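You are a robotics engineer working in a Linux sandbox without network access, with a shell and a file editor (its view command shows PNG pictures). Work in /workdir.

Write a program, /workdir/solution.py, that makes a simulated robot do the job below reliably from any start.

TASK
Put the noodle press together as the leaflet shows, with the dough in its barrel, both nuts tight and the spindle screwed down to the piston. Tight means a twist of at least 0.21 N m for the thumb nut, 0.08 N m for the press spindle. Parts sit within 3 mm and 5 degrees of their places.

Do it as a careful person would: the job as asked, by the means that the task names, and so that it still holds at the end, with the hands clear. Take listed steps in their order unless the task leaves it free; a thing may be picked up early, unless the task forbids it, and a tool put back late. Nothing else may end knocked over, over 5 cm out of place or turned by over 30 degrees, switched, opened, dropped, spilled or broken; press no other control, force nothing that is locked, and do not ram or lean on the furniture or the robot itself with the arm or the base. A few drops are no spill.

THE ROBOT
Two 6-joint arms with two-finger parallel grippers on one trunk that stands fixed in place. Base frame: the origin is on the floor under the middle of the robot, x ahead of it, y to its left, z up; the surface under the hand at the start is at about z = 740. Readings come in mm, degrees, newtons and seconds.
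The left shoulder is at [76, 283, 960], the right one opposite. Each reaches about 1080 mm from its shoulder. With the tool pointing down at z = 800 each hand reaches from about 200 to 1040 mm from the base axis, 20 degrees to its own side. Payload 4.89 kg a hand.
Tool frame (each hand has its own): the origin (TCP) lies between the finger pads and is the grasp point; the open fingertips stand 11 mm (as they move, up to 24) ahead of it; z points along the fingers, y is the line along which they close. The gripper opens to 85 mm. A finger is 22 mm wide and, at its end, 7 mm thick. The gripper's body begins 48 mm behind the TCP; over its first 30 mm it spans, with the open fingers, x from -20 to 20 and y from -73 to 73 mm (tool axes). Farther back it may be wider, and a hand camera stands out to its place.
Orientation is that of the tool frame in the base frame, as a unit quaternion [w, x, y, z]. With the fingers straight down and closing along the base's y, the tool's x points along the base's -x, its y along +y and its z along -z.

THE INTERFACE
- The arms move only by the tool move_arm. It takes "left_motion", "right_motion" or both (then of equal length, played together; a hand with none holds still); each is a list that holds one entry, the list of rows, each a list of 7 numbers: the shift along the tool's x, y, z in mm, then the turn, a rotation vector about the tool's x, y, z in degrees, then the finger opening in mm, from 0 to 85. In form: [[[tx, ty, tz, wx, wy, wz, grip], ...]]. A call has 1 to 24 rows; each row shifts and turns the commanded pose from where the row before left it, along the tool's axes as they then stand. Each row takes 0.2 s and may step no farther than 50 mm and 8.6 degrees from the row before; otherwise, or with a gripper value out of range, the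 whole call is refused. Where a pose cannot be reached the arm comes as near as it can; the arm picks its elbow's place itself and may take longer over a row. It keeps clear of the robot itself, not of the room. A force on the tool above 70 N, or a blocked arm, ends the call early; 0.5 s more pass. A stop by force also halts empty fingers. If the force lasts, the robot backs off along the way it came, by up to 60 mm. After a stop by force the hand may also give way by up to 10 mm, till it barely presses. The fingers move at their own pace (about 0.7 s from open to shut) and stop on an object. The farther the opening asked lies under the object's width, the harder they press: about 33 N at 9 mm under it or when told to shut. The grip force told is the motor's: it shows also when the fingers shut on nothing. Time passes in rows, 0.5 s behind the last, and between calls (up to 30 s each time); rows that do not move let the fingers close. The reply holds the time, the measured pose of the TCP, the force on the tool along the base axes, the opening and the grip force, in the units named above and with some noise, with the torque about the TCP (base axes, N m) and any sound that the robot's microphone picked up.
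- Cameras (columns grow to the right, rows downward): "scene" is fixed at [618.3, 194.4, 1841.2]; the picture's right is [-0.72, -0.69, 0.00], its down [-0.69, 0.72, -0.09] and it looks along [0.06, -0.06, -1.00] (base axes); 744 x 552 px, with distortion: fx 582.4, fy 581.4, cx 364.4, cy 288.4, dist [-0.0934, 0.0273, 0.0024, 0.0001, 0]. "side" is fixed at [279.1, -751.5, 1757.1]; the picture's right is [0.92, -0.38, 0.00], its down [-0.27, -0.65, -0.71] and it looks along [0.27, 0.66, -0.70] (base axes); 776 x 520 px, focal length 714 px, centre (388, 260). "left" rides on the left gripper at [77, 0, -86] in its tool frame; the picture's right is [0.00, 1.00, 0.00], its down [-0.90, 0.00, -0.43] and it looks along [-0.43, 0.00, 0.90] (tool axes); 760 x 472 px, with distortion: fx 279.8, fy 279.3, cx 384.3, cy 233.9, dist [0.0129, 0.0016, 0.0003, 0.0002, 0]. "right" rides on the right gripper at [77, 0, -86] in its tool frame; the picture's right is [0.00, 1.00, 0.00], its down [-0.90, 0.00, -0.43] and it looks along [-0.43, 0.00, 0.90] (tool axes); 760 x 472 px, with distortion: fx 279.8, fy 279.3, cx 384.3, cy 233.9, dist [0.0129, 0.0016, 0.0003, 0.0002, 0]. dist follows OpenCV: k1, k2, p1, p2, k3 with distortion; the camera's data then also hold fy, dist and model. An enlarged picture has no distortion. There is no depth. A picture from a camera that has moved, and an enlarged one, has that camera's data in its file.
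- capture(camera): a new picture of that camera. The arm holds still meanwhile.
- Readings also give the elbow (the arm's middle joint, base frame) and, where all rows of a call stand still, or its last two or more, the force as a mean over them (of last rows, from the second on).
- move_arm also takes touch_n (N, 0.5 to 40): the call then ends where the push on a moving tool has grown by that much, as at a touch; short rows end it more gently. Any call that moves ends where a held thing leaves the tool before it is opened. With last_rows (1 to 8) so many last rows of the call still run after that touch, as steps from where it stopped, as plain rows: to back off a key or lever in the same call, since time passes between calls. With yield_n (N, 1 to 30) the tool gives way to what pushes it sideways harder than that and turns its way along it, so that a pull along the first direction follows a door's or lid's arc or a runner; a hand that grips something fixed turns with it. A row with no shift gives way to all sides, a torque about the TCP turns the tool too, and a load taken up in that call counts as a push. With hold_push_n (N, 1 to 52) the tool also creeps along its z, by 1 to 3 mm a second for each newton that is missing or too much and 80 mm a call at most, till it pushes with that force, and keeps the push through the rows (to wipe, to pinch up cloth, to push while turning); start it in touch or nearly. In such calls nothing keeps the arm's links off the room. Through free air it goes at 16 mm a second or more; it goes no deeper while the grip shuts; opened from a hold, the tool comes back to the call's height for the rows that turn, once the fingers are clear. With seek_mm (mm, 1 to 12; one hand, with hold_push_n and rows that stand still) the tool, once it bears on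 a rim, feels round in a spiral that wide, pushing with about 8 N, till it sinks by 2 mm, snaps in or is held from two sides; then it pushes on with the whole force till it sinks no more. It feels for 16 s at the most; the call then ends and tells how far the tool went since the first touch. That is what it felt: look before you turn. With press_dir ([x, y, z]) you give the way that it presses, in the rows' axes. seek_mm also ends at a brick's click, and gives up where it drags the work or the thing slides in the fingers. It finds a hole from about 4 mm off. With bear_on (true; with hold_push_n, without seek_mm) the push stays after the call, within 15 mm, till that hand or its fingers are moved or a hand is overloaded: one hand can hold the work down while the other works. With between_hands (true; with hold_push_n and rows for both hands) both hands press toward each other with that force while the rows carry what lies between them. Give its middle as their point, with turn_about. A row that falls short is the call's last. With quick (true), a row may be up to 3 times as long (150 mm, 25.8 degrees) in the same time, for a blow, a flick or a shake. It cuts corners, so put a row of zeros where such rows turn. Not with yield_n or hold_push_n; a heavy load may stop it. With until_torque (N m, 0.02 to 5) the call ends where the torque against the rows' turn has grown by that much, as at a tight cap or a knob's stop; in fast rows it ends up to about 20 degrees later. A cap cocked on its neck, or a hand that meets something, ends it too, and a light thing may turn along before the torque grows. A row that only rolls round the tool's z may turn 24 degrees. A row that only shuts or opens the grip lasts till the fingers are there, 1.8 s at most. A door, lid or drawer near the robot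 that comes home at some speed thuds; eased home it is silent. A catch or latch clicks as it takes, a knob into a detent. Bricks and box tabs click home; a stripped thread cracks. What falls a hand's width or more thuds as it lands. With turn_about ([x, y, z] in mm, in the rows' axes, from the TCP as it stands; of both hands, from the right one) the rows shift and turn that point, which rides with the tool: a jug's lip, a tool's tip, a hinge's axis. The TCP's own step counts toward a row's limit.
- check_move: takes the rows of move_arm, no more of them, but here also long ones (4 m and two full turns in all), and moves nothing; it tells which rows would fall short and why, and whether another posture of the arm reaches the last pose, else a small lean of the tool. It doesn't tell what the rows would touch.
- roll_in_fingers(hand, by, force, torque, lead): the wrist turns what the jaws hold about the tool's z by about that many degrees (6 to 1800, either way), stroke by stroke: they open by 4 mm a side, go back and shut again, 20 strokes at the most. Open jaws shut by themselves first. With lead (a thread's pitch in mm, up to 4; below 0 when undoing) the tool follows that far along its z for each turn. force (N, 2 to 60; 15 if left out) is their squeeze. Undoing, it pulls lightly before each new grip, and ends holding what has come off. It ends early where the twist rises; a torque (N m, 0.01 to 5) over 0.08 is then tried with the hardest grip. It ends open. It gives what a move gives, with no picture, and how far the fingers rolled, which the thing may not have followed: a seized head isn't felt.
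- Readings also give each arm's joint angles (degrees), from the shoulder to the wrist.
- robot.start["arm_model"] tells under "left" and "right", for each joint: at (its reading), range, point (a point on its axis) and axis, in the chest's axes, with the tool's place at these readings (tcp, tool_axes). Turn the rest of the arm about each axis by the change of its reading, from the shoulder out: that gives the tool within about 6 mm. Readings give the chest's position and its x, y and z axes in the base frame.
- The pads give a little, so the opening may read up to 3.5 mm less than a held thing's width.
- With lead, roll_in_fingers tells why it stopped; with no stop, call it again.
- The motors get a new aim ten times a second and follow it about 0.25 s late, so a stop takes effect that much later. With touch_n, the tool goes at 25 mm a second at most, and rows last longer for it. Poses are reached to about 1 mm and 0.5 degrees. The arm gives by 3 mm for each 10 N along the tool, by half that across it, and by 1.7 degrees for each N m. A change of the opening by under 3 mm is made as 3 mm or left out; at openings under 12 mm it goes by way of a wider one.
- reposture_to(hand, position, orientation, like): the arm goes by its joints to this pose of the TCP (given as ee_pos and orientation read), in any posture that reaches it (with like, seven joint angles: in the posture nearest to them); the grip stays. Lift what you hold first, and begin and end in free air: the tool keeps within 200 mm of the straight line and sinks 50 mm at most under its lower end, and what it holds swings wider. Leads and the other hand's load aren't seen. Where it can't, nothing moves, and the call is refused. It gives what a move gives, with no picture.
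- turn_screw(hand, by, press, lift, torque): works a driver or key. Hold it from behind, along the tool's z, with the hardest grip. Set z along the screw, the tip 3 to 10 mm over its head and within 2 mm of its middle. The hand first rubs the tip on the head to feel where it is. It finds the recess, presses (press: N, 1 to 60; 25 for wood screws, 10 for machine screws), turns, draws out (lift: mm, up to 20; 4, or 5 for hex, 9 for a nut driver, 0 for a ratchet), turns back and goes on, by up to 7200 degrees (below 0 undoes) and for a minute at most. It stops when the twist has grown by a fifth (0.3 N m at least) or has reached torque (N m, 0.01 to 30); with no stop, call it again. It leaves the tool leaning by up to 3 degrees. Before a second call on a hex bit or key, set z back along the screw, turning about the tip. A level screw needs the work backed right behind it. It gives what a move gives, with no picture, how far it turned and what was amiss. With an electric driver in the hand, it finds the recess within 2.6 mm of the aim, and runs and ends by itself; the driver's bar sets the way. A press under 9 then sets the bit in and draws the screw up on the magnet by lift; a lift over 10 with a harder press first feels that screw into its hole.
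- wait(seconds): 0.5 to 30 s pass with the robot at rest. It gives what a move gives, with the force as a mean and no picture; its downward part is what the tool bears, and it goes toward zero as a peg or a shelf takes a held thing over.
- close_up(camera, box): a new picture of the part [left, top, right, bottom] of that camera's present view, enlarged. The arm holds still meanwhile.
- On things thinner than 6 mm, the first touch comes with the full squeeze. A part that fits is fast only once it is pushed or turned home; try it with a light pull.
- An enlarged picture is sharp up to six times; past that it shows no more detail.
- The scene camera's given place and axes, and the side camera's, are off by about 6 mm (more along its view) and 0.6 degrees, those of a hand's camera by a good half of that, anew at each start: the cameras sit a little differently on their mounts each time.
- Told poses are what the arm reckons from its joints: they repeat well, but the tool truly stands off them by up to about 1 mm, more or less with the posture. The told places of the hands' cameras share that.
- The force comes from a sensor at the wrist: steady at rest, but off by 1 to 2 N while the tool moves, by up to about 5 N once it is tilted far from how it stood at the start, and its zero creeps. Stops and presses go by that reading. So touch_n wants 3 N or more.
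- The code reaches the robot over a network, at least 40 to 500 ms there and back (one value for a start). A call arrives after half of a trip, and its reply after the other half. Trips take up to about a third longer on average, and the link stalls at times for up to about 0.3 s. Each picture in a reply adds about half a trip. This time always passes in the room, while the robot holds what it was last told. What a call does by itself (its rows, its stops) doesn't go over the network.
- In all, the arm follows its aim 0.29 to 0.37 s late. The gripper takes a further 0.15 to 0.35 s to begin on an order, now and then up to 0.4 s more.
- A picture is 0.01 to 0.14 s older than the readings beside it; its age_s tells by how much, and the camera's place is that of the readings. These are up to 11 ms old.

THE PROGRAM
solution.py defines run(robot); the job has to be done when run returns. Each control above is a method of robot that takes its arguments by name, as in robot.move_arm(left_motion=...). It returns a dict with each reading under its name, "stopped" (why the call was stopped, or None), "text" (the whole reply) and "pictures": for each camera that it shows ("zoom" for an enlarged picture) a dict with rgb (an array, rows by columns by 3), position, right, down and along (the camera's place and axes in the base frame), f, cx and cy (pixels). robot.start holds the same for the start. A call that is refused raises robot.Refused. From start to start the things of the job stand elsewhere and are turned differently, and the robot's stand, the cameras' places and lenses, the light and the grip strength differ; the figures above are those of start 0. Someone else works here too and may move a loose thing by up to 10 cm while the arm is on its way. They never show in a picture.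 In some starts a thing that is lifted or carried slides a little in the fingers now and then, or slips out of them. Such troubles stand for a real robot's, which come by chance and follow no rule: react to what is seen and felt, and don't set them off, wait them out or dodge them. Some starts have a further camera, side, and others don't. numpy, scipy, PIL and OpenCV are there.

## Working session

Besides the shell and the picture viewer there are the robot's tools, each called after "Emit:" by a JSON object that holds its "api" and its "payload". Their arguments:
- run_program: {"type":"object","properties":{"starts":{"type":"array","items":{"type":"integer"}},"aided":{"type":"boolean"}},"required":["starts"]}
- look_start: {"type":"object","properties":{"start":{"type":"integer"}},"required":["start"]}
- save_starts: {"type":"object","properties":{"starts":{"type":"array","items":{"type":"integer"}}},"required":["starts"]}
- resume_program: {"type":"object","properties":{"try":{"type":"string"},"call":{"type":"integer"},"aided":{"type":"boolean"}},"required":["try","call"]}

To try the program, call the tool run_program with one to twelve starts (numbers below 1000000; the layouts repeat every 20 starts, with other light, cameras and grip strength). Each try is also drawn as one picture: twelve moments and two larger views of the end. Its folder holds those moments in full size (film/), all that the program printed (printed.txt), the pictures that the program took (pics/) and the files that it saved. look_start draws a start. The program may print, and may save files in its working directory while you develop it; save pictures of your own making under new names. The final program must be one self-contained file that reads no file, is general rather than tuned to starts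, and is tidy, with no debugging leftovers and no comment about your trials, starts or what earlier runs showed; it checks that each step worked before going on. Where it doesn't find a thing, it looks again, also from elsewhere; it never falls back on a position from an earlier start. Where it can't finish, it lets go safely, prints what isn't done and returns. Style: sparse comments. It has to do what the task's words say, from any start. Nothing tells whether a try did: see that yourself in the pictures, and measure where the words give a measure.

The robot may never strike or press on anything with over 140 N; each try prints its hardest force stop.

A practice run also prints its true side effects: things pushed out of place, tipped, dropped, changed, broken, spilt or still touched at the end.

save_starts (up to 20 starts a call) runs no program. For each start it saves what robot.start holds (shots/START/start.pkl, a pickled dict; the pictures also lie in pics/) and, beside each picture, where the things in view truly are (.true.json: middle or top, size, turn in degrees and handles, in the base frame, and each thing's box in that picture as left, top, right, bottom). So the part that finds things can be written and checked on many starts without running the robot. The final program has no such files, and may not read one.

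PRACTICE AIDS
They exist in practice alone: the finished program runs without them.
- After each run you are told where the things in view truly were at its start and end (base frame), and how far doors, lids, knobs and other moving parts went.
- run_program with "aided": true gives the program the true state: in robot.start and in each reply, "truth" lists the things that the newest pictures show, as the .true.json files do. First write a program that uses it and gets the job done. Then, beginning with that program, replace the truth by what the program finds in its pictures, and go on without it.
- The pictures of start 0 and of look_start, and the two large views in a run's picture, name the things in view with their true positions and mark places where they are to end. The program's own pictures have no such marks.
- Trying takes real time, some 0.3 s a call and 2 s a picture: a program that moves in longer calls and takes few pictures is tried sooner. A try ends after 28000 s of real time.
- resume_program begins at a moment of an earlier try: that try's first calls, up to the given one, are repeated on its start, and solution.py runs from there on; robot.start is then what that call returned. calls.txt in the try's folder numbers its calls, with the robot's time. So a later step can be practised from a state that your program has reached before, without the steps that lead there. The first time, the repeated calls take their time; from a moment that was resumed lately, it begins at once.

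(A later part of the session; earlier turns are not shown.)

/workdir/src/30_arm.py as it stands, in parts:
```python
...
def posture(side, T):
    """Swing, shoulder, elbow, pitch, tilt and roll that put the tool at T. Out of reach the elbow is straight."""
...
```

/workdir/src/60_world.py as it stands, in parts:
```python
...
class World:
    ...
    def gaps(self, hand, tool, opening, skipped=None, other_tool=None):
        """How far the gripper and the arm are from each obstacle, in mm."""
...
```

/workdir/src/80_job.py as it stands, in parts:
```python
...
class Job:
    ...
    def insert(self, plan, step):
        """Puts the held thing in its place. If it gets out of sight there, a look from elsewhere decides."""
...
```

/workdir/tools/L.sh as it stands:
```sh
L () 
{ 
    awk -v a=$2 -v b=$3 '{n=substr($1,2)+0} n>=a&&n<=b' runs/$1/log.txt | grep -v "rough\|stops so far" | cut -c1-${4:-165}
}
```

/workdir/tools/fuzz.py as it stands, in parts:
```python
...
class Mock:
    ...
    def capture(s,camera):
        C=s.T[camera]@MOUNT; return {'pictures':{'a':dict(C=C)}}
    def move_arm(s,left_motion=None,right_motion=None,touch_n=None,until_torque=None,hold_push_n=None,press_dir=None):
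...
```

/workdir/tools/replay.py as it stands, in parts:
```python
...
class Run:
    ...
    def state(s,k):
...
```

```bash
cd /workdir && . tools/L.sh; L 027_start68 411 427 150 | grep -v "watch\|holds" | head -16; for r in 022_start50 022_start53 022_start40 022_start41 023_start42 024_start56 024_start66; do grep -h "fit.*\(line_up\|confirm\)>refit dough" runs/$r/log.txt | grep -v rough | tail -4 | sed -n '1p;3p' | cut -d' ' -f7- | cut -c1-120; done
```

```text
[412 t826]    mv r pick>feel>line 10 {'touch_n': 12} [707.6, -186.4, 845.4] F [-0.4, 0.4, -0.5] Mz 0.02 w 29.9 0.5 
[414 t831]    mv r insert>guide>travel 22  [711.8, 157.2, 973.8] F [0.1, -0.3, 0.2] Mz 0.01 w 29.9 0.4 
[417 t831]   fit 405 line_up>refit dough 0.71/0.62 d [0.2 0.1 0. ] at [711.6 160.9 917.3] lean 1.0 err [ 1.  -0.1 -0.7] 0.1s
[417 t831]   fit 407 line_up>refit dough 0.71/0.62 d [0.1 0.1 0.1] at [711.4 160.9 917.4] lean 1.2 err [ 1.  -0.1 -0.6] 0.1s
[418 t834]    mv r guide>line_up>line 1  [710.0, 156.1, 975.5] F [-0.1, -0.3, -0.3] Mz -0.02 w 29.9 0.5 
[420 t835]    mv r guide>aim>line 2  [709.3, 155.6, 955.4] F [-0.4, -0.2, -0.3] Mz -0.01 w 29.9 0.9 
[421 t836]    mv r guide>aim>line 1  [710.0, 156.8, 955.7] F [0.0, -0.7, -0.1] Mz 0.01 w 29.9 0.2 
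[423 t839]    mv r lower>feel>line 8 {'touch_n': 5} [709.9, 157.0, 920.4] F [-0.1, -0.5, -0.4] Mz 0.0 w 29.9 0.5 
[424 t840]    mv r insert>let_go>grip 1  [709.9, 157.0, 920.4] F [0.0, -0.3, 0.6] Mz 0.01 w 50.7 0.0 
[425 t842]    mv r insert>let_go>line 4  [713.6, 141.5, 978.3] F [0.4, -0.4, 0.5] Mz 0.0 w 50.7 0.1 
[427 t842]   fit 413 confirm>refit dough 0.73/0.75 d [ 0.1 -0.1 -0.1] at [714.5 161.  831.9] lean 1.0 err [ 1.2 -0.7 -0.2] 0.1s
[427 t842]   fit 415 confirm>refit dough 0.51/0.46 d [-0.3 -0.8 -0.4] at [708.1 157.8 844.5] lean 4.6 err [-2.9 -4.6 12.4] 0.1s
[427 t842] SETBACK the dough does not sit right
line_up>refit dough 0.66/0.60 d [-0.4  0.2  0.1] at [758.    9.8 918.4] lean 1.8 err [-1.3 -0.5 -0.6] 0.1s
confirm>refit dough 0.79/0.82 d [ 0.2 -0.3 -0.1] at [761.1   9.9 831.8] lean 0.9 err [-0.1 -0.7 -0.2] 0.1s
line_up>refit dough 0.66/0.57 d [-0.2  0.1 -0. ] at [558.5  10.  920.6] lean 1.5 err [ 0.1  0.9 -0.4] 0.1s
confirm>refit dough 0.76/0.80 d [ 0.2 -0.2 -0.1] at [561.9   9.6 832.6] lean 0.3 err [ 0.9 -0.3  0.6] 0.1s
line_up>refit dough 0.74/0.72 d [ 0.1 -0.1 -0.1] at [661.2 108.6 919.7] lean 0.1 err [ 0.2 -1.3 -0.3] 0.1s
confirm>refit dough 0.75/0.75 d [0.  0.5 0.2] at [659.8 111.4 832.7] lean 1.3 err [ 0.9 -0.1  0.7] 0.1s
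line_up>refit dough 0.67/0.66 d [ 0.5 -0.3 -0.1] at [662.4 159.5 919.6] lean 0.2 err [ 0.4 -0.6 -1.4] 0.1s
confirm>refit dough 0.75/0.83 d [0.1 0.3 0.1] at [658.9 161.7 832.1] lean 1.4 err [-0.5  0.2  0.1] 0.1s
line_up>refit dough 0.58/0.51 d [-0.6  0.1  0.2] at [707.5 111.3 918.5] lean 1.6  0.1s
confirm>refit dough 0.73/0.78 d [ 0.2 -0.4 -0.1] at [710.8 109.4 832.1] lean 0.9  0.0s
line_up>refit dough 0.72/0.71 d [-0.3  0.2 -0.1] at [709.1  10.4 916.4] lean 1.3 err [-0.5 -0.3 -0.6] 0.1s
confirm>refit dough 0.81/0.84 d [0.1 0.1 0. ] at [711.6   9.9 832.2] lean 0.4 err [-0.5  0.8  0.2] 0.1s
line_up>refit dough 0.73/0.68 d [ 0.  -0.1 -0.1] at [709.4  60.1 919.5] lean 0.2 err [ 0.4 -0.9 -0.5] 0.1s
confirm>refit dough 0.78/0.82 d [0.2 0.4 0.1] at [710.3  61.3 831.9] lean 1.4 err [ 0.9 -0.2 -0.1] 0.1s
```

```bash
cd /workdir && ls start0 start0/pics | head -20; python3 -c "
import json,glob
d=json.load(open('start0/pics/000_scene.json')); print(str(d)[:600])
ks=set()
for f in glob.glob('shots/*/pics/*.true.json'):
    d=json.load(open(f)); ks|=set(d)
    for t in d['things']: ks|={(k) for k in t}
print(ks)
d=json.load(open(glob.glob('shots/*/pics/*scene*.true.json')[0]))
for t in d['things']:
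    if t['name'] in('barrel','dough roll','piston','brass die'): print(t)
for k in d:
    if k!='things': print(k,str(d[k])[:1500])
"
```

```text
start0:
pics

start0/pics:
000_left.json
000_left.png
000_right.json
000_right.png
000_scene.json
000_scene.png
000_side.json
000_side.png
{'position': [618.3, 194.4, 1841.2], 'right': [-0.7203, -0.6937, 0.0], 'down': [-0.6909, 0.7175, -0.0888], 'along': [0.0616, -0.0639, -0.9961], 'f': 582.4, 'cx': 364.4, 'cy': 288.4, 'fy': 581.4, 'dist': [-0.0934, 0.0273, 0.0024, 0.0001, 0], 'model': 'radial', 'age_s': 0.082}
{'foot_top_z', 'box', 'size', 'tilt', 'time_s', 'name', 'things', 'centre', 'yaw'}
{'name': 'brass die', 'centre': [892.0, -175.0, 750.0], 'size': [54.0, 54.0, 21.0], 'yaw': -93.0, 'tilt': 0, 'foot_top_z': [740.0, 761.0], 'box': [178, 280, 203, 304]}
{'name': 'barrel', 'centre': [479.0, -176.0, 771.0], 'size': [49.0, 49.0, 62.0], 'yaw': -101.0, 'tilt': 0, 'foot_top_z': [740.0, 802.0], 'box': [319, 166, 341, 196]}
{'name': 'dough roll', 'centre': [634.0, -232.0, 769.0], 'size': [33.0, 33.0, 50.0], 'yaw': -61.0, 'tilt': 0, 'foot_top_z': [744.0, 794.0], 'box': [256, 193, 273, 214]}
{'name': 'piston', 'centre': [788.0, 99.0, 758.0], 'size': [37.0, 37.0, 36.0], 'yaw': -136.0, 'tilt': 0, 'foot_top_z': [740.0, 776.0], 'box': [294, 345, 310, 363]}
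time_s 0.0
```

```bash
cd /workdir
python3 -c "
import cv2,numpy as np
a=cv2.imread('start0/pics/000_side.png'); m=(a[...,0]>200)&(a[...,2]>200)&(a[...,1]<90); ys,xs=np.nonzero(m); print(xs.min(),xs.max(),ys.min(),ys.max())
c=a[max(0,ys.min()-25):ys.max()+25,max(0,xs.min()-60):xs.max()+60]; s=640/max(c.shape[:2]); cv2.imwrite('view/a.png',cv2.resize(c,None,fx=s,fy=s,interpolation=cv2.INTER_CUBIC))"
```

```text
253 564 198 474
```

View /workdir/view/a.png

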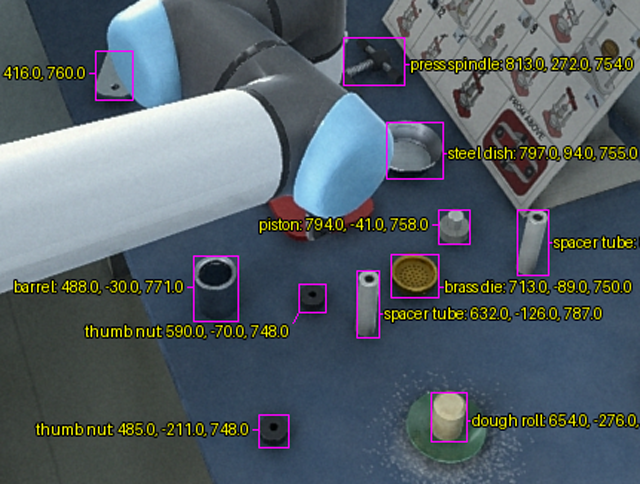

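```bash
cd /workdir && cat > solution.py <<'EOF'
def run(robot):
    for g in (35, 51):
        r = robot.move_arm(right_motion=[[[0, 0, 0, 0, 0, 0, g]]]); print(g, r["right_grip_width"])
    robot.move_arm(right_motion=[[[0, 0, -15, 0, 0, 0, 51]] * 4])
    print([(t["name"], t["centre"], t["tilt"]) for t in robot.capture(camera="right")["truth"] if t["name"] in ("barrel", "dough roll")])
EOF
cat > /tmp/st.py <<'EOF'
import sys; sys.path.insert(0,'/workdir/tools')
from replay import *
w,tag=Run('027_start61').state(0)
for h in w.hands: print(tag,h.side,posture(h.side,h.pose).round(),w.gaps(h,h.pose,h.span).round())
w,tag=Run('027_start68').state(0)
h=w.hands[0]; print(tag,posture(h.side,h.pose).round(),w.gaps(h,h.pose,h.span).round())
EOF
OMP_NUM_THREADS=1 python3 /tmp/st.py; grep -c "^dropped" /tmp/fuzz_dropped.txt; grep "FAIL\|free way" /tmp/fuzz_dropped.txt | cut -c1-190 | head
```

```text
the left hand has no free way left [  2.  35.  70. 120. -59. -24.] [356. 472. 512. -57.]
the left hand has no free way right [ 27.   6. 119. -76.  14. -51.] [400. 559. 698. -57.]
the left hand has no free way [  2.  17. 133.  -9. -20.  28.] [ 52. 587. 441.  45.]
13
   FAIL 10 bar(90) l7t30/47w12>HAND {'the fingers missed it advance', 'the left hand has no free way put_down'} 9s
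   FAIL 10 bar(90) l7t15/57w12>HAND r8t15/53w12>HAND {'the fingers missed it advance'} 15s
   ok 4 die(90) l15t41/75w54>HAND r12t30/67w54>HAND r7t0/0w54 {'the left hand has no free way hand_over'} 21s
   ok 5 barrel(180) r9t60/97w44>HAND r8t28/60w44 {'the right hand has no free way hand_over'} 11s 
   FAIL 2 column(90) DRAG0 l10t0/33w18>HAND {'the fingers missed it advance', 'there is no room to put it down survey'} 6s 
   FAIL 7 piston(180) r16t0/74w37>HAND r17t43/75w37 {'the fingers missed it advance', 'the right hand has no free way guide'} 13s 
```

Emit:
{"api": "resume_program", "payload": {"try": "027_start68", "call": 423, "aided": true}}

```text
start 68: the program ran to its end; ended at 843 s after 4 calls; force stops 0; side effects: none; picture: runs/028_start68/film.png
truly, at the start (base frame, mm): steel dish middle [549.0, 181.0, 755.0], turned 65.0 degrees; column middle [753.0, 494.0, 847.0], turned -87.0 degrees; spacer tube middle [901.0, -121.0, 787.0], turned -113.0 degrees; column middle [756.0, 439.0, 847.0], turned -87.0 degrees; spacer tube middle [863.0, -168.0, 787.0], turned -99.0 degrees; cradle plate middle [566.0, 439.0, 760.0], turned -81.0 degrees; bridge bar middle [815.0, 594.0, 751.0], turned 13.0 degrees; brass die middle [717.0, -79.0, 750.0], turned 32.0 degrees; barrel middle [835.0, 52.0, 771.0], turned -39.0 degrees; dough roll middle [704.0, -186.0, 769.0], turned -68.0 degrees; piston middle [575.0, 61.0, 758.0], turned -51.0 degrees; thumb nut middle [534.0, -207.0, 748.0], turned -103.0 degrees; thumb nut middle [680.0, 3.0, 748.0], turned 85.0 degrees; press spindle middle [877.0, 305.0, 754.0], turned -22.0 degrees; plate rest middle [609.0, 445.0, 748.0], turned -81.0 degrees; column holder middle [756.0, 424.0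, 759.0], turned -87.0 degrees
truly, at the end (base frame, mm): steel dish middle [710.0, 159.0, 769.0], turned 127.0 degrees; column middle [710.0, 94.0, 853.0], turned -90.0 degrees; spacer tube middle [901.0, -121.0, 787.0], turned -113.0 degrees; column middle [710.0, 226.0, 853.0], turned -90.0 degrees; spacer tube middle [863.0, -168.0, 787.0], turned -99.0 degrees; cradle plate middle [710.0, 160.0, 824.0], turned -90.0 degrees; bridge bar middle [815.0, 594.0, 751.0], turned 13.0 degrees; brass die middle [710.0, 160.0, 830.0], turned 153.0 degrees; barrel middle [710.0, 160.0, 863.0], turned -59.0 degrees; dough roll middle [713.0, 162.0, 857.0], turned -117.0 degrees; piston middle [575.0, 61.0, 758.0], turned -51.0 degrees; thumb nut middle [534.0, -207.0, 748.0], turned -103.0 degrees; thumb nut middle [680.0, 3.0, 748.0], turned 85.0 degrees; press spindle middle [877.0, 305.0, 754.0], turned -22.0 degrees; press foot middle [710.0, 160.0, 759.0], turned -90.0 degrees; leaflet middle [1041.0, 168.0, 873.0], turned -91.0 degrees
35 34.7
51 50.7
[('barrel', [710.0, 160.0, 863.0], 0), ('dough roll', [713.0, 162.0, 857.0], 0)]
```

```bash
cd /workdir && cat > solution.py <<'EOF'
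def run(robot):
    def see(tag):
        print(tag, [(t["name"], t["centre"], t["tilt"]) for t in robot.capture(camera="right")["truth"] if t["name"] in ("barrel", "dough roll")])
    see("before")
    r = robot.move_arm(right_motion=[[[0, 0, 0.01, 0, 0, 0, 33]]]); see(r["right_grip_width"])
    r = robot.move_arm(right_motion=[[[0, 0, 0, 0, 0, 0, 51]]]); see(r["right_grip_width"])
EOF
```

```text
(no output)
```

Emit:
{"api": "resume_program", "payload": {"try": "027_start68", "call": 423, "aided": true}}

```text
start 68: the program ran to its end; ended at 842 s after 5 calls; force stops 0; side effects: none; picture: runs/029_start68/film.png
truly, at the start (base frame, mm): steel dish middle [549.0, 181.0, 755.0], turned 65.0 degrees; column middle [753.0, 494.0, 847.0], turned -87.0 degrees; spacer tube middle [901.0, -121.0, 787.0], turned -113.0 degrees; column middle [756.0, 439.0, 847.0], turned -87.0 degrees; spacer tube middle [863.0, -168.0, 787.0], turned -99.0 degrees; cradle plate middle [566.0, 439.0, 760.0], turned -81.0 degrees; bridge bar middle [815.0, 594.0, 751.0], turned 13.0 degrees; brass die middle [717.0, -79.0, 750.0], turned 32.0 degrees; barrel middle [835.0, 52.0, 771.0], turned -39.0 degrees; dough roll middle [704.0, -186.0, 769.0], turned -68.0 degrees; piston middle [575.0, 61.0, 758.0], turned -51.0 degrees; thumb nut middle [534.0, -207.0, 748.0], turned -103.0 degrees; thumb nut middle [680.0, 3.0, 748.0], turned 85.0 degrees; press spindle middle [877.0, 305.0, 754.0], turned -22.0 degrees; plate rest middle [609.0, 445.0, 748.0], turned -81.0 degrees; column holder middle [756.0, 424.0, 759.0], turned -87.0 degrees
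truly, at the end (base frame, mm): steel dish middle [710.0, 159.0, 769.0], turned 127.0 degrees; column middle [710.0, 94.0, 853.0], turned -90.0 degrees; spacer tube middle [901.0, -121.0, 787.0], turned -113.0 degrees; column middle [710.0, 226.0, 853.0], turned -90.0 degrees; spacer tube middle [863.0, -168.0, 787.0], turned -99.0 degrees; cradle plate middle [710.0, 160.0, 824.0], turned -90.0 degrees; bridge bar middle [815.0, 594.0, 751.0], turned 13.0 degrees; brass die middle [710.0, 160.0, 830.0], turned 153.0 degrees; barrel middle [710.0, 160.0, 863.0], turned -59.0 degrees; dough roll middle [712.0, 160.0, 857.0], turned -112.0 degrees; piston middle [575.0, 61.0, 758.0], turned -51.0 degrees; thumb nut middle [534.0, -207.0, 748.0], turned -103.0 degrees; thumb nut middle [680.0, 3.0, 748.0], turned 85.0 degrees; press spindle middle [877.0, 305.0, 754.0], turned -22.0 degrees; press foot middle [710.0, 160.0, 759.0], turned -90.0 degrees; column holder middle [757.0, 424.0, 759.0], turned -87.0 degrees
before [('barrel', [710.0, 160.0, 863.0], 0), ('dough roll', [709.0, 160.0, 889.0], 1)]
32.6 [('barrel', [710.0, 160.0, 863.0], 0), ('dough roll', [712.0, 160.0, 857.0], 0)]
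50.7 [('barrel', [710.0, 160.0, 863.0], 0), ('dough roll', [712.0, 160.0, 857.0], 0)]
```

```bash
cd /workdir && wc -l src/*.py && ls exp tools
```

```text
  261 src/10_geometry.py
  130 src/20_parts.py
  114 src/30_arm.py
  289 src/40_vision.py
  148 src/50_hand.py
  283 src/60_world.py
  251 src/70_plan.py
  414 src/80_job.py
 1890 total
exp:
dough0.py
drops.py
endcheck.py
inject.py
lib0.py
probe.py
resume.py
upturn.py

tools:
L.sh
build.sh
dev.py
drop_test.py
fuzz.py
layout.py
measure.py
mock.py
mont.py
ortho.py
plan_test.py
refail.py
replay.py
show.py
sub.py
sum.py
survey_test.py
truth.py
twists.py
```

```bash
cd /workdir && cat src/80_job.py
```

```text
# ---------------------------------------------------------------- the job

PATIENCE = 12
SEAT_PLAY = [1, 1, 1.5, 0.7, 0.7, 3]
LOOKOUTS = [(-110, 0), (0, -150), (0, 150), (110, 0), *itertools.product((-130, 130, 340), (-400, 400))]


class Job:
    def __init__(self, robot):
        link = Link(robot)
        self.hands = [Hand(link, side) for side in INWARD]
        self.world = World(link, self.hands)
        self.doubted, self.tight, self.calibrated = set(), set(), False

    def missing(self):
        return [step for step in STEPS
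                if not self.world.mounted(step) or step.kind in THREADS and step not in self.tight]

    def assemble(self):
        """Takes the steps in their order, and looks at everything anew after each setback."""
        setbacks, unsure = Counter(), True
        while self.missing() and max(setbacks.values(), default=0) < PATIENCE:
            step = self.missing()[0]
            try:
                if unsure:
                    self.survey()
                else:
                    self.advance(step, whim=setbacks[step])
                    self.doubted.clear()
                unsure = False
            except (Setback, ValueError) as setback:
                print(f"{step.kind}: {setback}")
                setbacks[step] += 1
                unsure = True

    def advance(self, step, whim):
        world, rounds = self.world, itertools.count()
        while not world.mounted(step):
            if next(rounds) == 4:
                raise Setback("no grip leads to its place")
            thing = self.choose(step)
            plan = self.study(thing, step, whim)
            if plan.grip is None:
                self.drag(plan, thing)
            else:
                mouth = raised(world.goal(step), step.slide + 15)[:3, 3] - thing.pose[:3, 3]
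                self.pick(plan, thing, max(LIFT, mouth[2] * (norm(mouth[:2]) < 12)))
                if plan.final:
                    self.insert(plan, step)
                elif plan.sequel:
                    self.hand_over(plan, plan.sequel, thing)
                else:
                    self.put_down(plan.hand, plan.goal, plan.release)
            self.travel(plan.hand, post(world, plan.hand.side))
        if step.kind in THREADS:
            self.tighten(world.mounted(step))

    def travel(self, hand, goal):
        hand.follow(route(self.world, hand, goal))
        hand.check_load()
        if norm((hand.pose - goal)[:3, 3]) > 8 or norm(rotvec(inv(hand.pose) @ goal)) > 4:
            raise Setback(f"the {hand.side} hand did not get through")

    def nearest(self, point):
        return min(self.hands, key=lambda hand: norm(point - arm_base(hand.side)))

    def withdraw(self):
        """Puts down what the hands hold and takes them away from the table."""
        for hand in sorted(self.hands, key=lambda hand: -hand.pose[0, 3]):
            if hand.load:
                self.put_down(hand, *Planner(self.world, hand.load.thing, [hand]).way_down())
            if self.world.spots is None:
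                hand.line(raised(hand.pose, max(0, 1060 - hand.pose[2, 3])))
            self.travel(hand, parking(hand.side))

    def survey(self):
        world = self.world
        self.withdraw()
        picture = world.overhead()
        self.calibrated &= world.follow_press(picture)
        world.refresh(picture, world.loose())
        if not self.calibrated:
            self.calibrate()
        for hand in self.hands:
            self.travel(hand, post(world, hand.side))
        for step in STEPS:
            if step.kind in UNSECURED and world.mounted(step):
                self.review(world.mounted(step))

    def review(self, thing):
        """Makes sure that a part has not been knocked out of the press."""
        pictures, others = self.world.watch(self.hands[0], thing), self.world.standing(thing)
        if (max(visibility(picture, thing, others) for picture in pictures) > 0.25
                and refit(thing, pictures, SEAT_PLAY, others).score < PLAIN + 0.05):
            self.look_again(self.nearest(thing.middle), thing, thing.step)

    def calibrate(self):
        """Finds from several views of the foot where it stands and how the cameras sit on the hands."""
        world, foot, shots = self.world, self.world.foot, []
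        marks = foot.shape.points[:60]
        for k, hand in enumerate(self.hands):
            eyes = []
            for yaw in (-100, 100, 0):
                like = at(turn(z=yaw) @ DOWN, foot.middle + 150 * UP)
                self.travel(hand, viewpoint(world, hand, foot, like, eyes))
                picture = world.snap(hand, foot.points, 30)
                found = refit(foot, [picture], [15, 15, 5, 0.7, 0.7, 2], world.press()[1:])
                if found.score < CONVINCING:
                    raise Setback("the foot is not where it seemed to be")
                eyes.append(picture.pose[:3, 3])
                shots.append((k, picture.gripper[0], apply(inv(picture.pose) @ found.pose, marks)))
            self.travel(hand, post(world, hand.side))

        def model(x):
            errors = x[4:].reshape(2, 9) * [3, 3, 3, 0.3, 0.3, 0.3, 0.6, 0.6, 0.6]
            pose = foot.pose @ shift(*x[:3] * [20, 20, 0.3]) @ turn(z=2 * x[3])
            return pose, MOUNT @ nudges(errors[:, :6]), errors[:, 6:]

        def misses(x):
            pose, mounts, biases = model(x)
            return np.r_[x, np.ravel([apply(shift(*biases[k]) @ tool @ mounts[k], seen) - apply(pose, marks)
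                                      for k, tool, seen in shots]) * 0.7]

        pose, mounts, biases = model(least_squares(misses, np.zeros(22)).x)
        for hand, mount, bias in zip(self.hands, mounts, biases):
            hand.mount, hand.bias = mount, hand.bias + bias
        world.recentre(pose @ inv(foot.pose))
        self.calibrated = True

    def search(self, thing):
        """Looks for a thing with the hands' cameras, first round the press and then all over the table."""
        world = self.world
        for offset in LOOKOUTS:
            spot = world.spots[norm(world.spots[:, :2] - world.foot.middle[:2] - offset, axis=1).argmin()]
            hand = self.nearest(spot)
            with suppress(Setback):
                self.travel(hand, viewpoint(world, hand, Thing("rest", shift(*spot)), at(DOWN, spot + 150 * UP)))
                world.find(thing, world.snap(hand))
            self.travel(hand, post(world, hand.side))
            if thing.pose is not None:
                return
        raise Setback("it is nowhere to be seen")

    def choose(self, step):
        things = [thing for thing in self.world.loose() if thing.kind == step.kind]
        if all(thing.pose is None for thing in things):
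            self.search(things[0])
        return min((thing for thing in things if thing.pose is not None),
                   key=lambda thing: norm(thing.middle - self.world.goal(step)[:3, 3]))

    def glance(self, hand, target):
        """Makes sure that the things round the target are still where they were."""
        world = self.world
        picture = world.snap(hand)
        for thing in set(world.loose()) & set(world.standing()):
            others = world.standing(thing)
            if (norm(thing.middle - target.middle) < thing.shape.radius + 130
                    and visibility(picture, thing, others) > 0.6):
                found = fit([thing], [picture], [5, 5, 0, 0, 0, 1.5], others, finest=0.6)
                if found.score > CONVINCING:
                    thing.place(found.pose)
                elif found.score < DOUBTFUL and thing not in self.doubted:
                    self.doubted.add(thing)
                    raise Setback(f"the {thing.kind} is not where it was")

    def inspect(self, hand, thing):
        pictures, like = [], at(DOWN, thing.middle + 100 * UP)
        hand.grip(85)
        for _ in range(2):
            like = viewpoint(self.world, hand, thing, like, [picture.pose[:3, 3] for picture in pictures])
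            self.travel(hand, like)
            if not pictures:
                self.glance(hand, thing)
            pictures.append(self.world.snap(hand, thing.points, 40 if thing.strayed else 15))
        self.world.measure(thing, pictures)

    def study(self, thing, step, whim):
        world, hand = self.world, self.nearest(thing.middle)
        self.inspect(hand, thing)
        plan = Planner(world, thing, [hand], whim).direct(thing.pose, step)
        if plan.cost < 16:
            return plan
        self.travel(hand, post(world, hand.side))
        return Planner(world, thing, self.hands, whim).plan(step)

    def drag(self, plan, thing):
        hand = plan.hand
        hand.grip(0)
        self.travel(hand, backed(plan.tool))
        if hand.feel(backed(plan.tool, -5), 4) and (hand.pose - plan.tool)[2, 3] < 5:
            downward = (-hand.pose[2, :3]).tolist()
            hand.line(plan.goal @ inv(thing.pose) @ hand.pose, 4.0, hold_push_n=7, press_dir=downward)
            thing.place(plan.goal)
        thing.strayed = True
        hand.line(backed(hand.pose), 15.0)

    def pick(self, plan, thing, rise):
        world, hand = self.world, plan.hand
        hand.grip(plan.opening)
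        self.travel(hand, backed(plan.tool))
        found = fit([thing], [world.snap(hand, thing.points, 10)], [1.2, 1.2, 0, 0, 0, 0.3], world.standing(thing))
        if found.score < CONVINCING:
            raise Setback("it is no longer where it was")
        tool = found.pose @ inv(thing.pose) @ plan.tool
        thing.place(found.pose)
        self.seize(plan._replace(tool=tool), thing)
        hand.feel(raised(tool, rise), 12)
        hand.check_load()
        if hand.pose[2, 3] < tool[2, 3] + rise - 5:
            hand.feel(tool, 12)
            self.let_go(hand, plan.opening)
            raise Setback("it caught on something")

    def seize(self, plan, thing, retreat=APPROACH):
        hand = plan.hand
        hand.line(backed(plan.tool, APPROACH - 5))
        hand.feel(plan.tool, 4)
        if norm((hand.pose - plan.tool)[:3, 3]) > 3:
            hand.line(backed(plan.tool, retreat))
            raise Setback("the fingers met something")
        hand.aim(plan.tool, np.zeros(3))
        if thing.kind == "dough":
            hand.clasp(plan.width, 1.5 if thing.strayed else 0.6)
        else:
            hand.grip(0)
        hand.load = Load(thing, plan.grip, plan.width)
        if not hand.holds():
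            self.let_go(hand, plan.opening, retreat)
            raise Setback("the fingers missed it")
        thing.place(None)

    def let_go(self, hand, opening, retreat=APPROACH):
        if not self.world.partner(hand).load:
            hand.load.thing.place(hand.pose @ inv(hand.load.grip))
        hand.load = None
        hand.grip(opening)
        hand.line(backed(hand.pose, retreat), 15.0)

    def hand_over(self, give, take, thing):
        """Passes the thing to the other hand, which sets it down the right way up."""
        self.travel(give.hand, give.goal @ give.grip)
        take.hand.grip(take.opening)
        self.travel(take.hand, backed(take.tool, PARTING))
        self.seize(take, thing, PARTING)
        self.let_go(give.hand, give.release, PARTING)
        self.travel(give.hand, post(self.world, give.hand.side))
        self.put_down(take.hand, *Planner(self.world, thing, [take.hand]).way_down())
        self.travel(take.hand, post(self.world, take.hand.side))

    def put_down(self, hand, goal, opening):
        tool = goal @ hand.load.grip
        self.travel(hand, raised(tool, LIFT))
        hand.feel(raised(tool, -1.5), 4)
        hand.load.thing.strayed = True
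        self.let_go(hand, opening)

    def line_up(self, hand, goal):
        """Sees how the thing sits in the fingers, brings it to the goal, and gives the tool's pose for that."""
        world, kind = self.world, hand.load.thing.kind
        for _ in range(3):
            ghost, press = Thing(kind, hand.pose @ inv(hand.load.grip)), world.press()
            pictures = world.watch(hand, ghost)
            found = refit(ghost, pictures, [1.5, 0.7, 1.5, 0.7, 1.5, 0.7], press, hand.pose)
            rolling = 6 * np.abs(hand.load.grip[2, :3])
            slid = refit(ghost, pictures, [7, 1.5, 7, *rolling + [2, 10, 3]], press, hand.pose)
            if slid.score > found.score + 0.02:
                found = slid
            if found.score < DOUBTFUL:
                raise Setback("it has shifted in the fingers")
            hand.load, goal = hand.load._replace(grip=inv(found.pose) @ hand.pose), seated(kind, goal, found.pose)
            hand.line(goal @ hand.load.grip, 10.0)
            hand.check_load()
            if norm(apply(goal - found.pose, ghost.shape.points), axis=1).max() < 4:
                break
        return goal @ hand.load.grip

    def insert(self, plan, step):
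        """Puts the held thing in its place. If it gets out of sight there, a look from elsewhere decides."""
        hand, thing, proud = plan.hand, plan.hand.load.thing, step.short * (step.kind in THREADS)
        try:
            self.guide(plan, step.slide - step.short)
            self.let_go(hand, plan.release)
            self.confirm(hand, thing, step, proud)
        except Setback:
            if hand.load or thing.pose is not None or apart(hand.pose, plan.goal @ plan.grip) > 90:
                raise
            hand.grip(plan.release)
            eye = hand.view(hand.pose).pose[:3, 3]
            self.travel(hand, post(self.world, hand.side))
            thing.place(raised(plan.goal, proud - step.short))
            self.look_again(hand, thing, step, proud, [eye])

    def look_again(self, hand, thing, step, proud=0, eyes=()):
        self.travel(hand, viewpoint(self.world, hand, thing, at(DOWN, thing.middle + 100 * UP), eyes))
        self.confirm(hand, thing, step, proud)

    def guide(self, plan, depth):
        hand, above = plan.hand, raised(plan.goal, depth + 25)
        self.travel(hand, above @ plan.grip)
        for _ in range(4):
            tool = self.line_up(hand, above)
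            hand.aim(raised(tool, -20), inv(hand.load.grip)[:3, 3])
            hand.check_load()
            if self.lower(hand, tool[2, 3] - 25 - depth, depth):
                return
            hand.line(raised(hand.pose, (tool - hand.pose)[2, 3]), 10.0)
            hand.check_load()
        raise Setback("it does not go in")

    def lower(self, hand, height, depth):
        """Slides the held thing home, giving way where it rubs, and tells whether it got there."""
        for force in (5, 8, 11):
            push = hand.reading("wrist_force")
            hand.feel(raised(hand.pose, height - 1 - hand.pose[2, 3]), force)
            left = hand.pose[2, 3] - height
            if left < 2.5 or not hand.holds():
                return True
            if left > depth - 3:
                return False
            hand.line(shift(*0.25 * (hand.reading("wrist_force") - push)[:2].clip(-6, 6), 1.5) @ hand.pose)
        return left < 6

    def confirm(self, hand, thing, step, proud=0):
        """Checks that a thing that was let go sits in its place, or no more than so many mm proud of it."""
        world, goal = self.world, seated(step.kind, self.world.goal(step), thing.pose)
        pictures = world.watch(hand, thing)
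        thing.step = None
        press = world.press()
        found = refit(Thing(thing.kind, raised(goal, proud)), pictures, SEAT_PLAY, press)
        stuck = refit(thing, pictures, [3, 3, 6, 4, 4, 8], press)
        if stuck.score > found.score + 0.04:
            found = stuck
        x, y, z = (inv(goal) @ found.pose)[:3, 3]
        if found.score < PLAIN:
            thing.lose()
            raise Setback(f"the {thing.kind} is not to be seen in its place")
        if np.hypot(x, y) > 3 or not -3 < z < proud + 2.8 or lean(found.pose) > 4.5:
            thing.place(found.pose)
            raise Setback(f"the {thing.kind} does not sit right")
        thing.place(spun(raised(goal, z.clip(0, proud)), found.pose) if step.kind in THREADS else goal)
        thing.step = step

    def take_hold(self, hand, thing, seat):
        """Sets the open fingers round a screwed thing with the wrist wound back, and gives the wrist's roll."""
        thread, grip = THREADS[thing.kind], grip_of(HOLDS[thing.kind][-1])
        tools = [pose @ grip for pose in spins(spun(seat, thing.pose), SPIN.get(thing.kind))]
        tool = max((T for T in tools if spare(hand.side, T) > 0), key=lambda T: posture(hand.side, T)[5])
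        roll = posture(hand.side, tool)[5]
        if norm((hand.pose - tool)[:3, 3]) > 20:
            self.travel(hand, backed(tool))
        else:
            if thread.lift:
                hand.line(backed(hand.pose, thread.lift))
            hand.roll(posture(hand.side, hand.pose)[5] - roll)
        if hand.pose[2, 3] > tool[2, 3] + 5 and hand.feel(tool, 5):
            hand.line(backed(tool))
            raise Setback("the fingers met something")
        hand.aim(tool, np.zeros(3))
        return roll

    def tighten(self, thing):
        """Runs a screwed thing down in strokes, then turns on by degrees until the twist is safely reached."""
        thread, hold, hand = THREADS[thing.kind], HOLDS[thing.kind][-1], self.nearest(thing.middle)
        seat = raised(self.world.goal(thing.step), 2)
        free_run = 360 * (thing.pose[2, 3] - seat[2, 3]) / thread.pitch
        snug, tight, margin = False, False, 0.09
        hand.grip(hold.width + 14)
        for _ in range(24):
            stroke = self.take_hold(hand, thing, seat) - thread.end
            slack = hand.twist() if snug else 0
            hand.grip(0)
            if abs(hand.width - hold.width) > 5:
                break
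            if snug:
                for _ in range(16):
                    hand.roll(3, pitch=thread.pitch)
                    if tight := hand.twist() - slack > thread.twist + margin:
                        break
                snug, margin = False, max(margin - 0.03, 0.03)
            else:
                hand.line(backed(hand.pose, -0.8))
                snug = hand.roll(stroke, 24.0 if free_run > stroke else 14.0, thread.pitch, until_torque=0.09)
                free_run -= stroke
            thing.place(spun(thing.pose, hand.pose @ inv(grip_of(hold))))
            if tight:
                break
            hand.grip(hold.width + 14)
        hand.grip(hold.width + 14)
        hand.line(backed(hand.pose), 15.0)
        self.confirm(hand, thing, thing.step, 0 if tight else thing.step.short)
        if not tight:
            raise Setback("it does not get tight")
        self.tight.add(thing.step)
        self.travel(hand, post(self.world, hand.side))

    def finish(self):
        try:
            self.withdraw()
        except Setback as setback:
            print(f"The hands stay over the table: {setback}")
            for hand in self.hands:
                if hand.load:
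                    hand.feel(raised(hand.pose, self.world.height - hand.pose[2, 3]), 4)
                    self.let_go(hand, hand.load.width + 9)


def run(robot):
    job = Job(robot)
    job.assemble()
    job.finish()
    missing = [step.kind for step in job.missing()]
    print("Not done: " + ", ".join(missing) if missing else "The noodle press is put together.")
```

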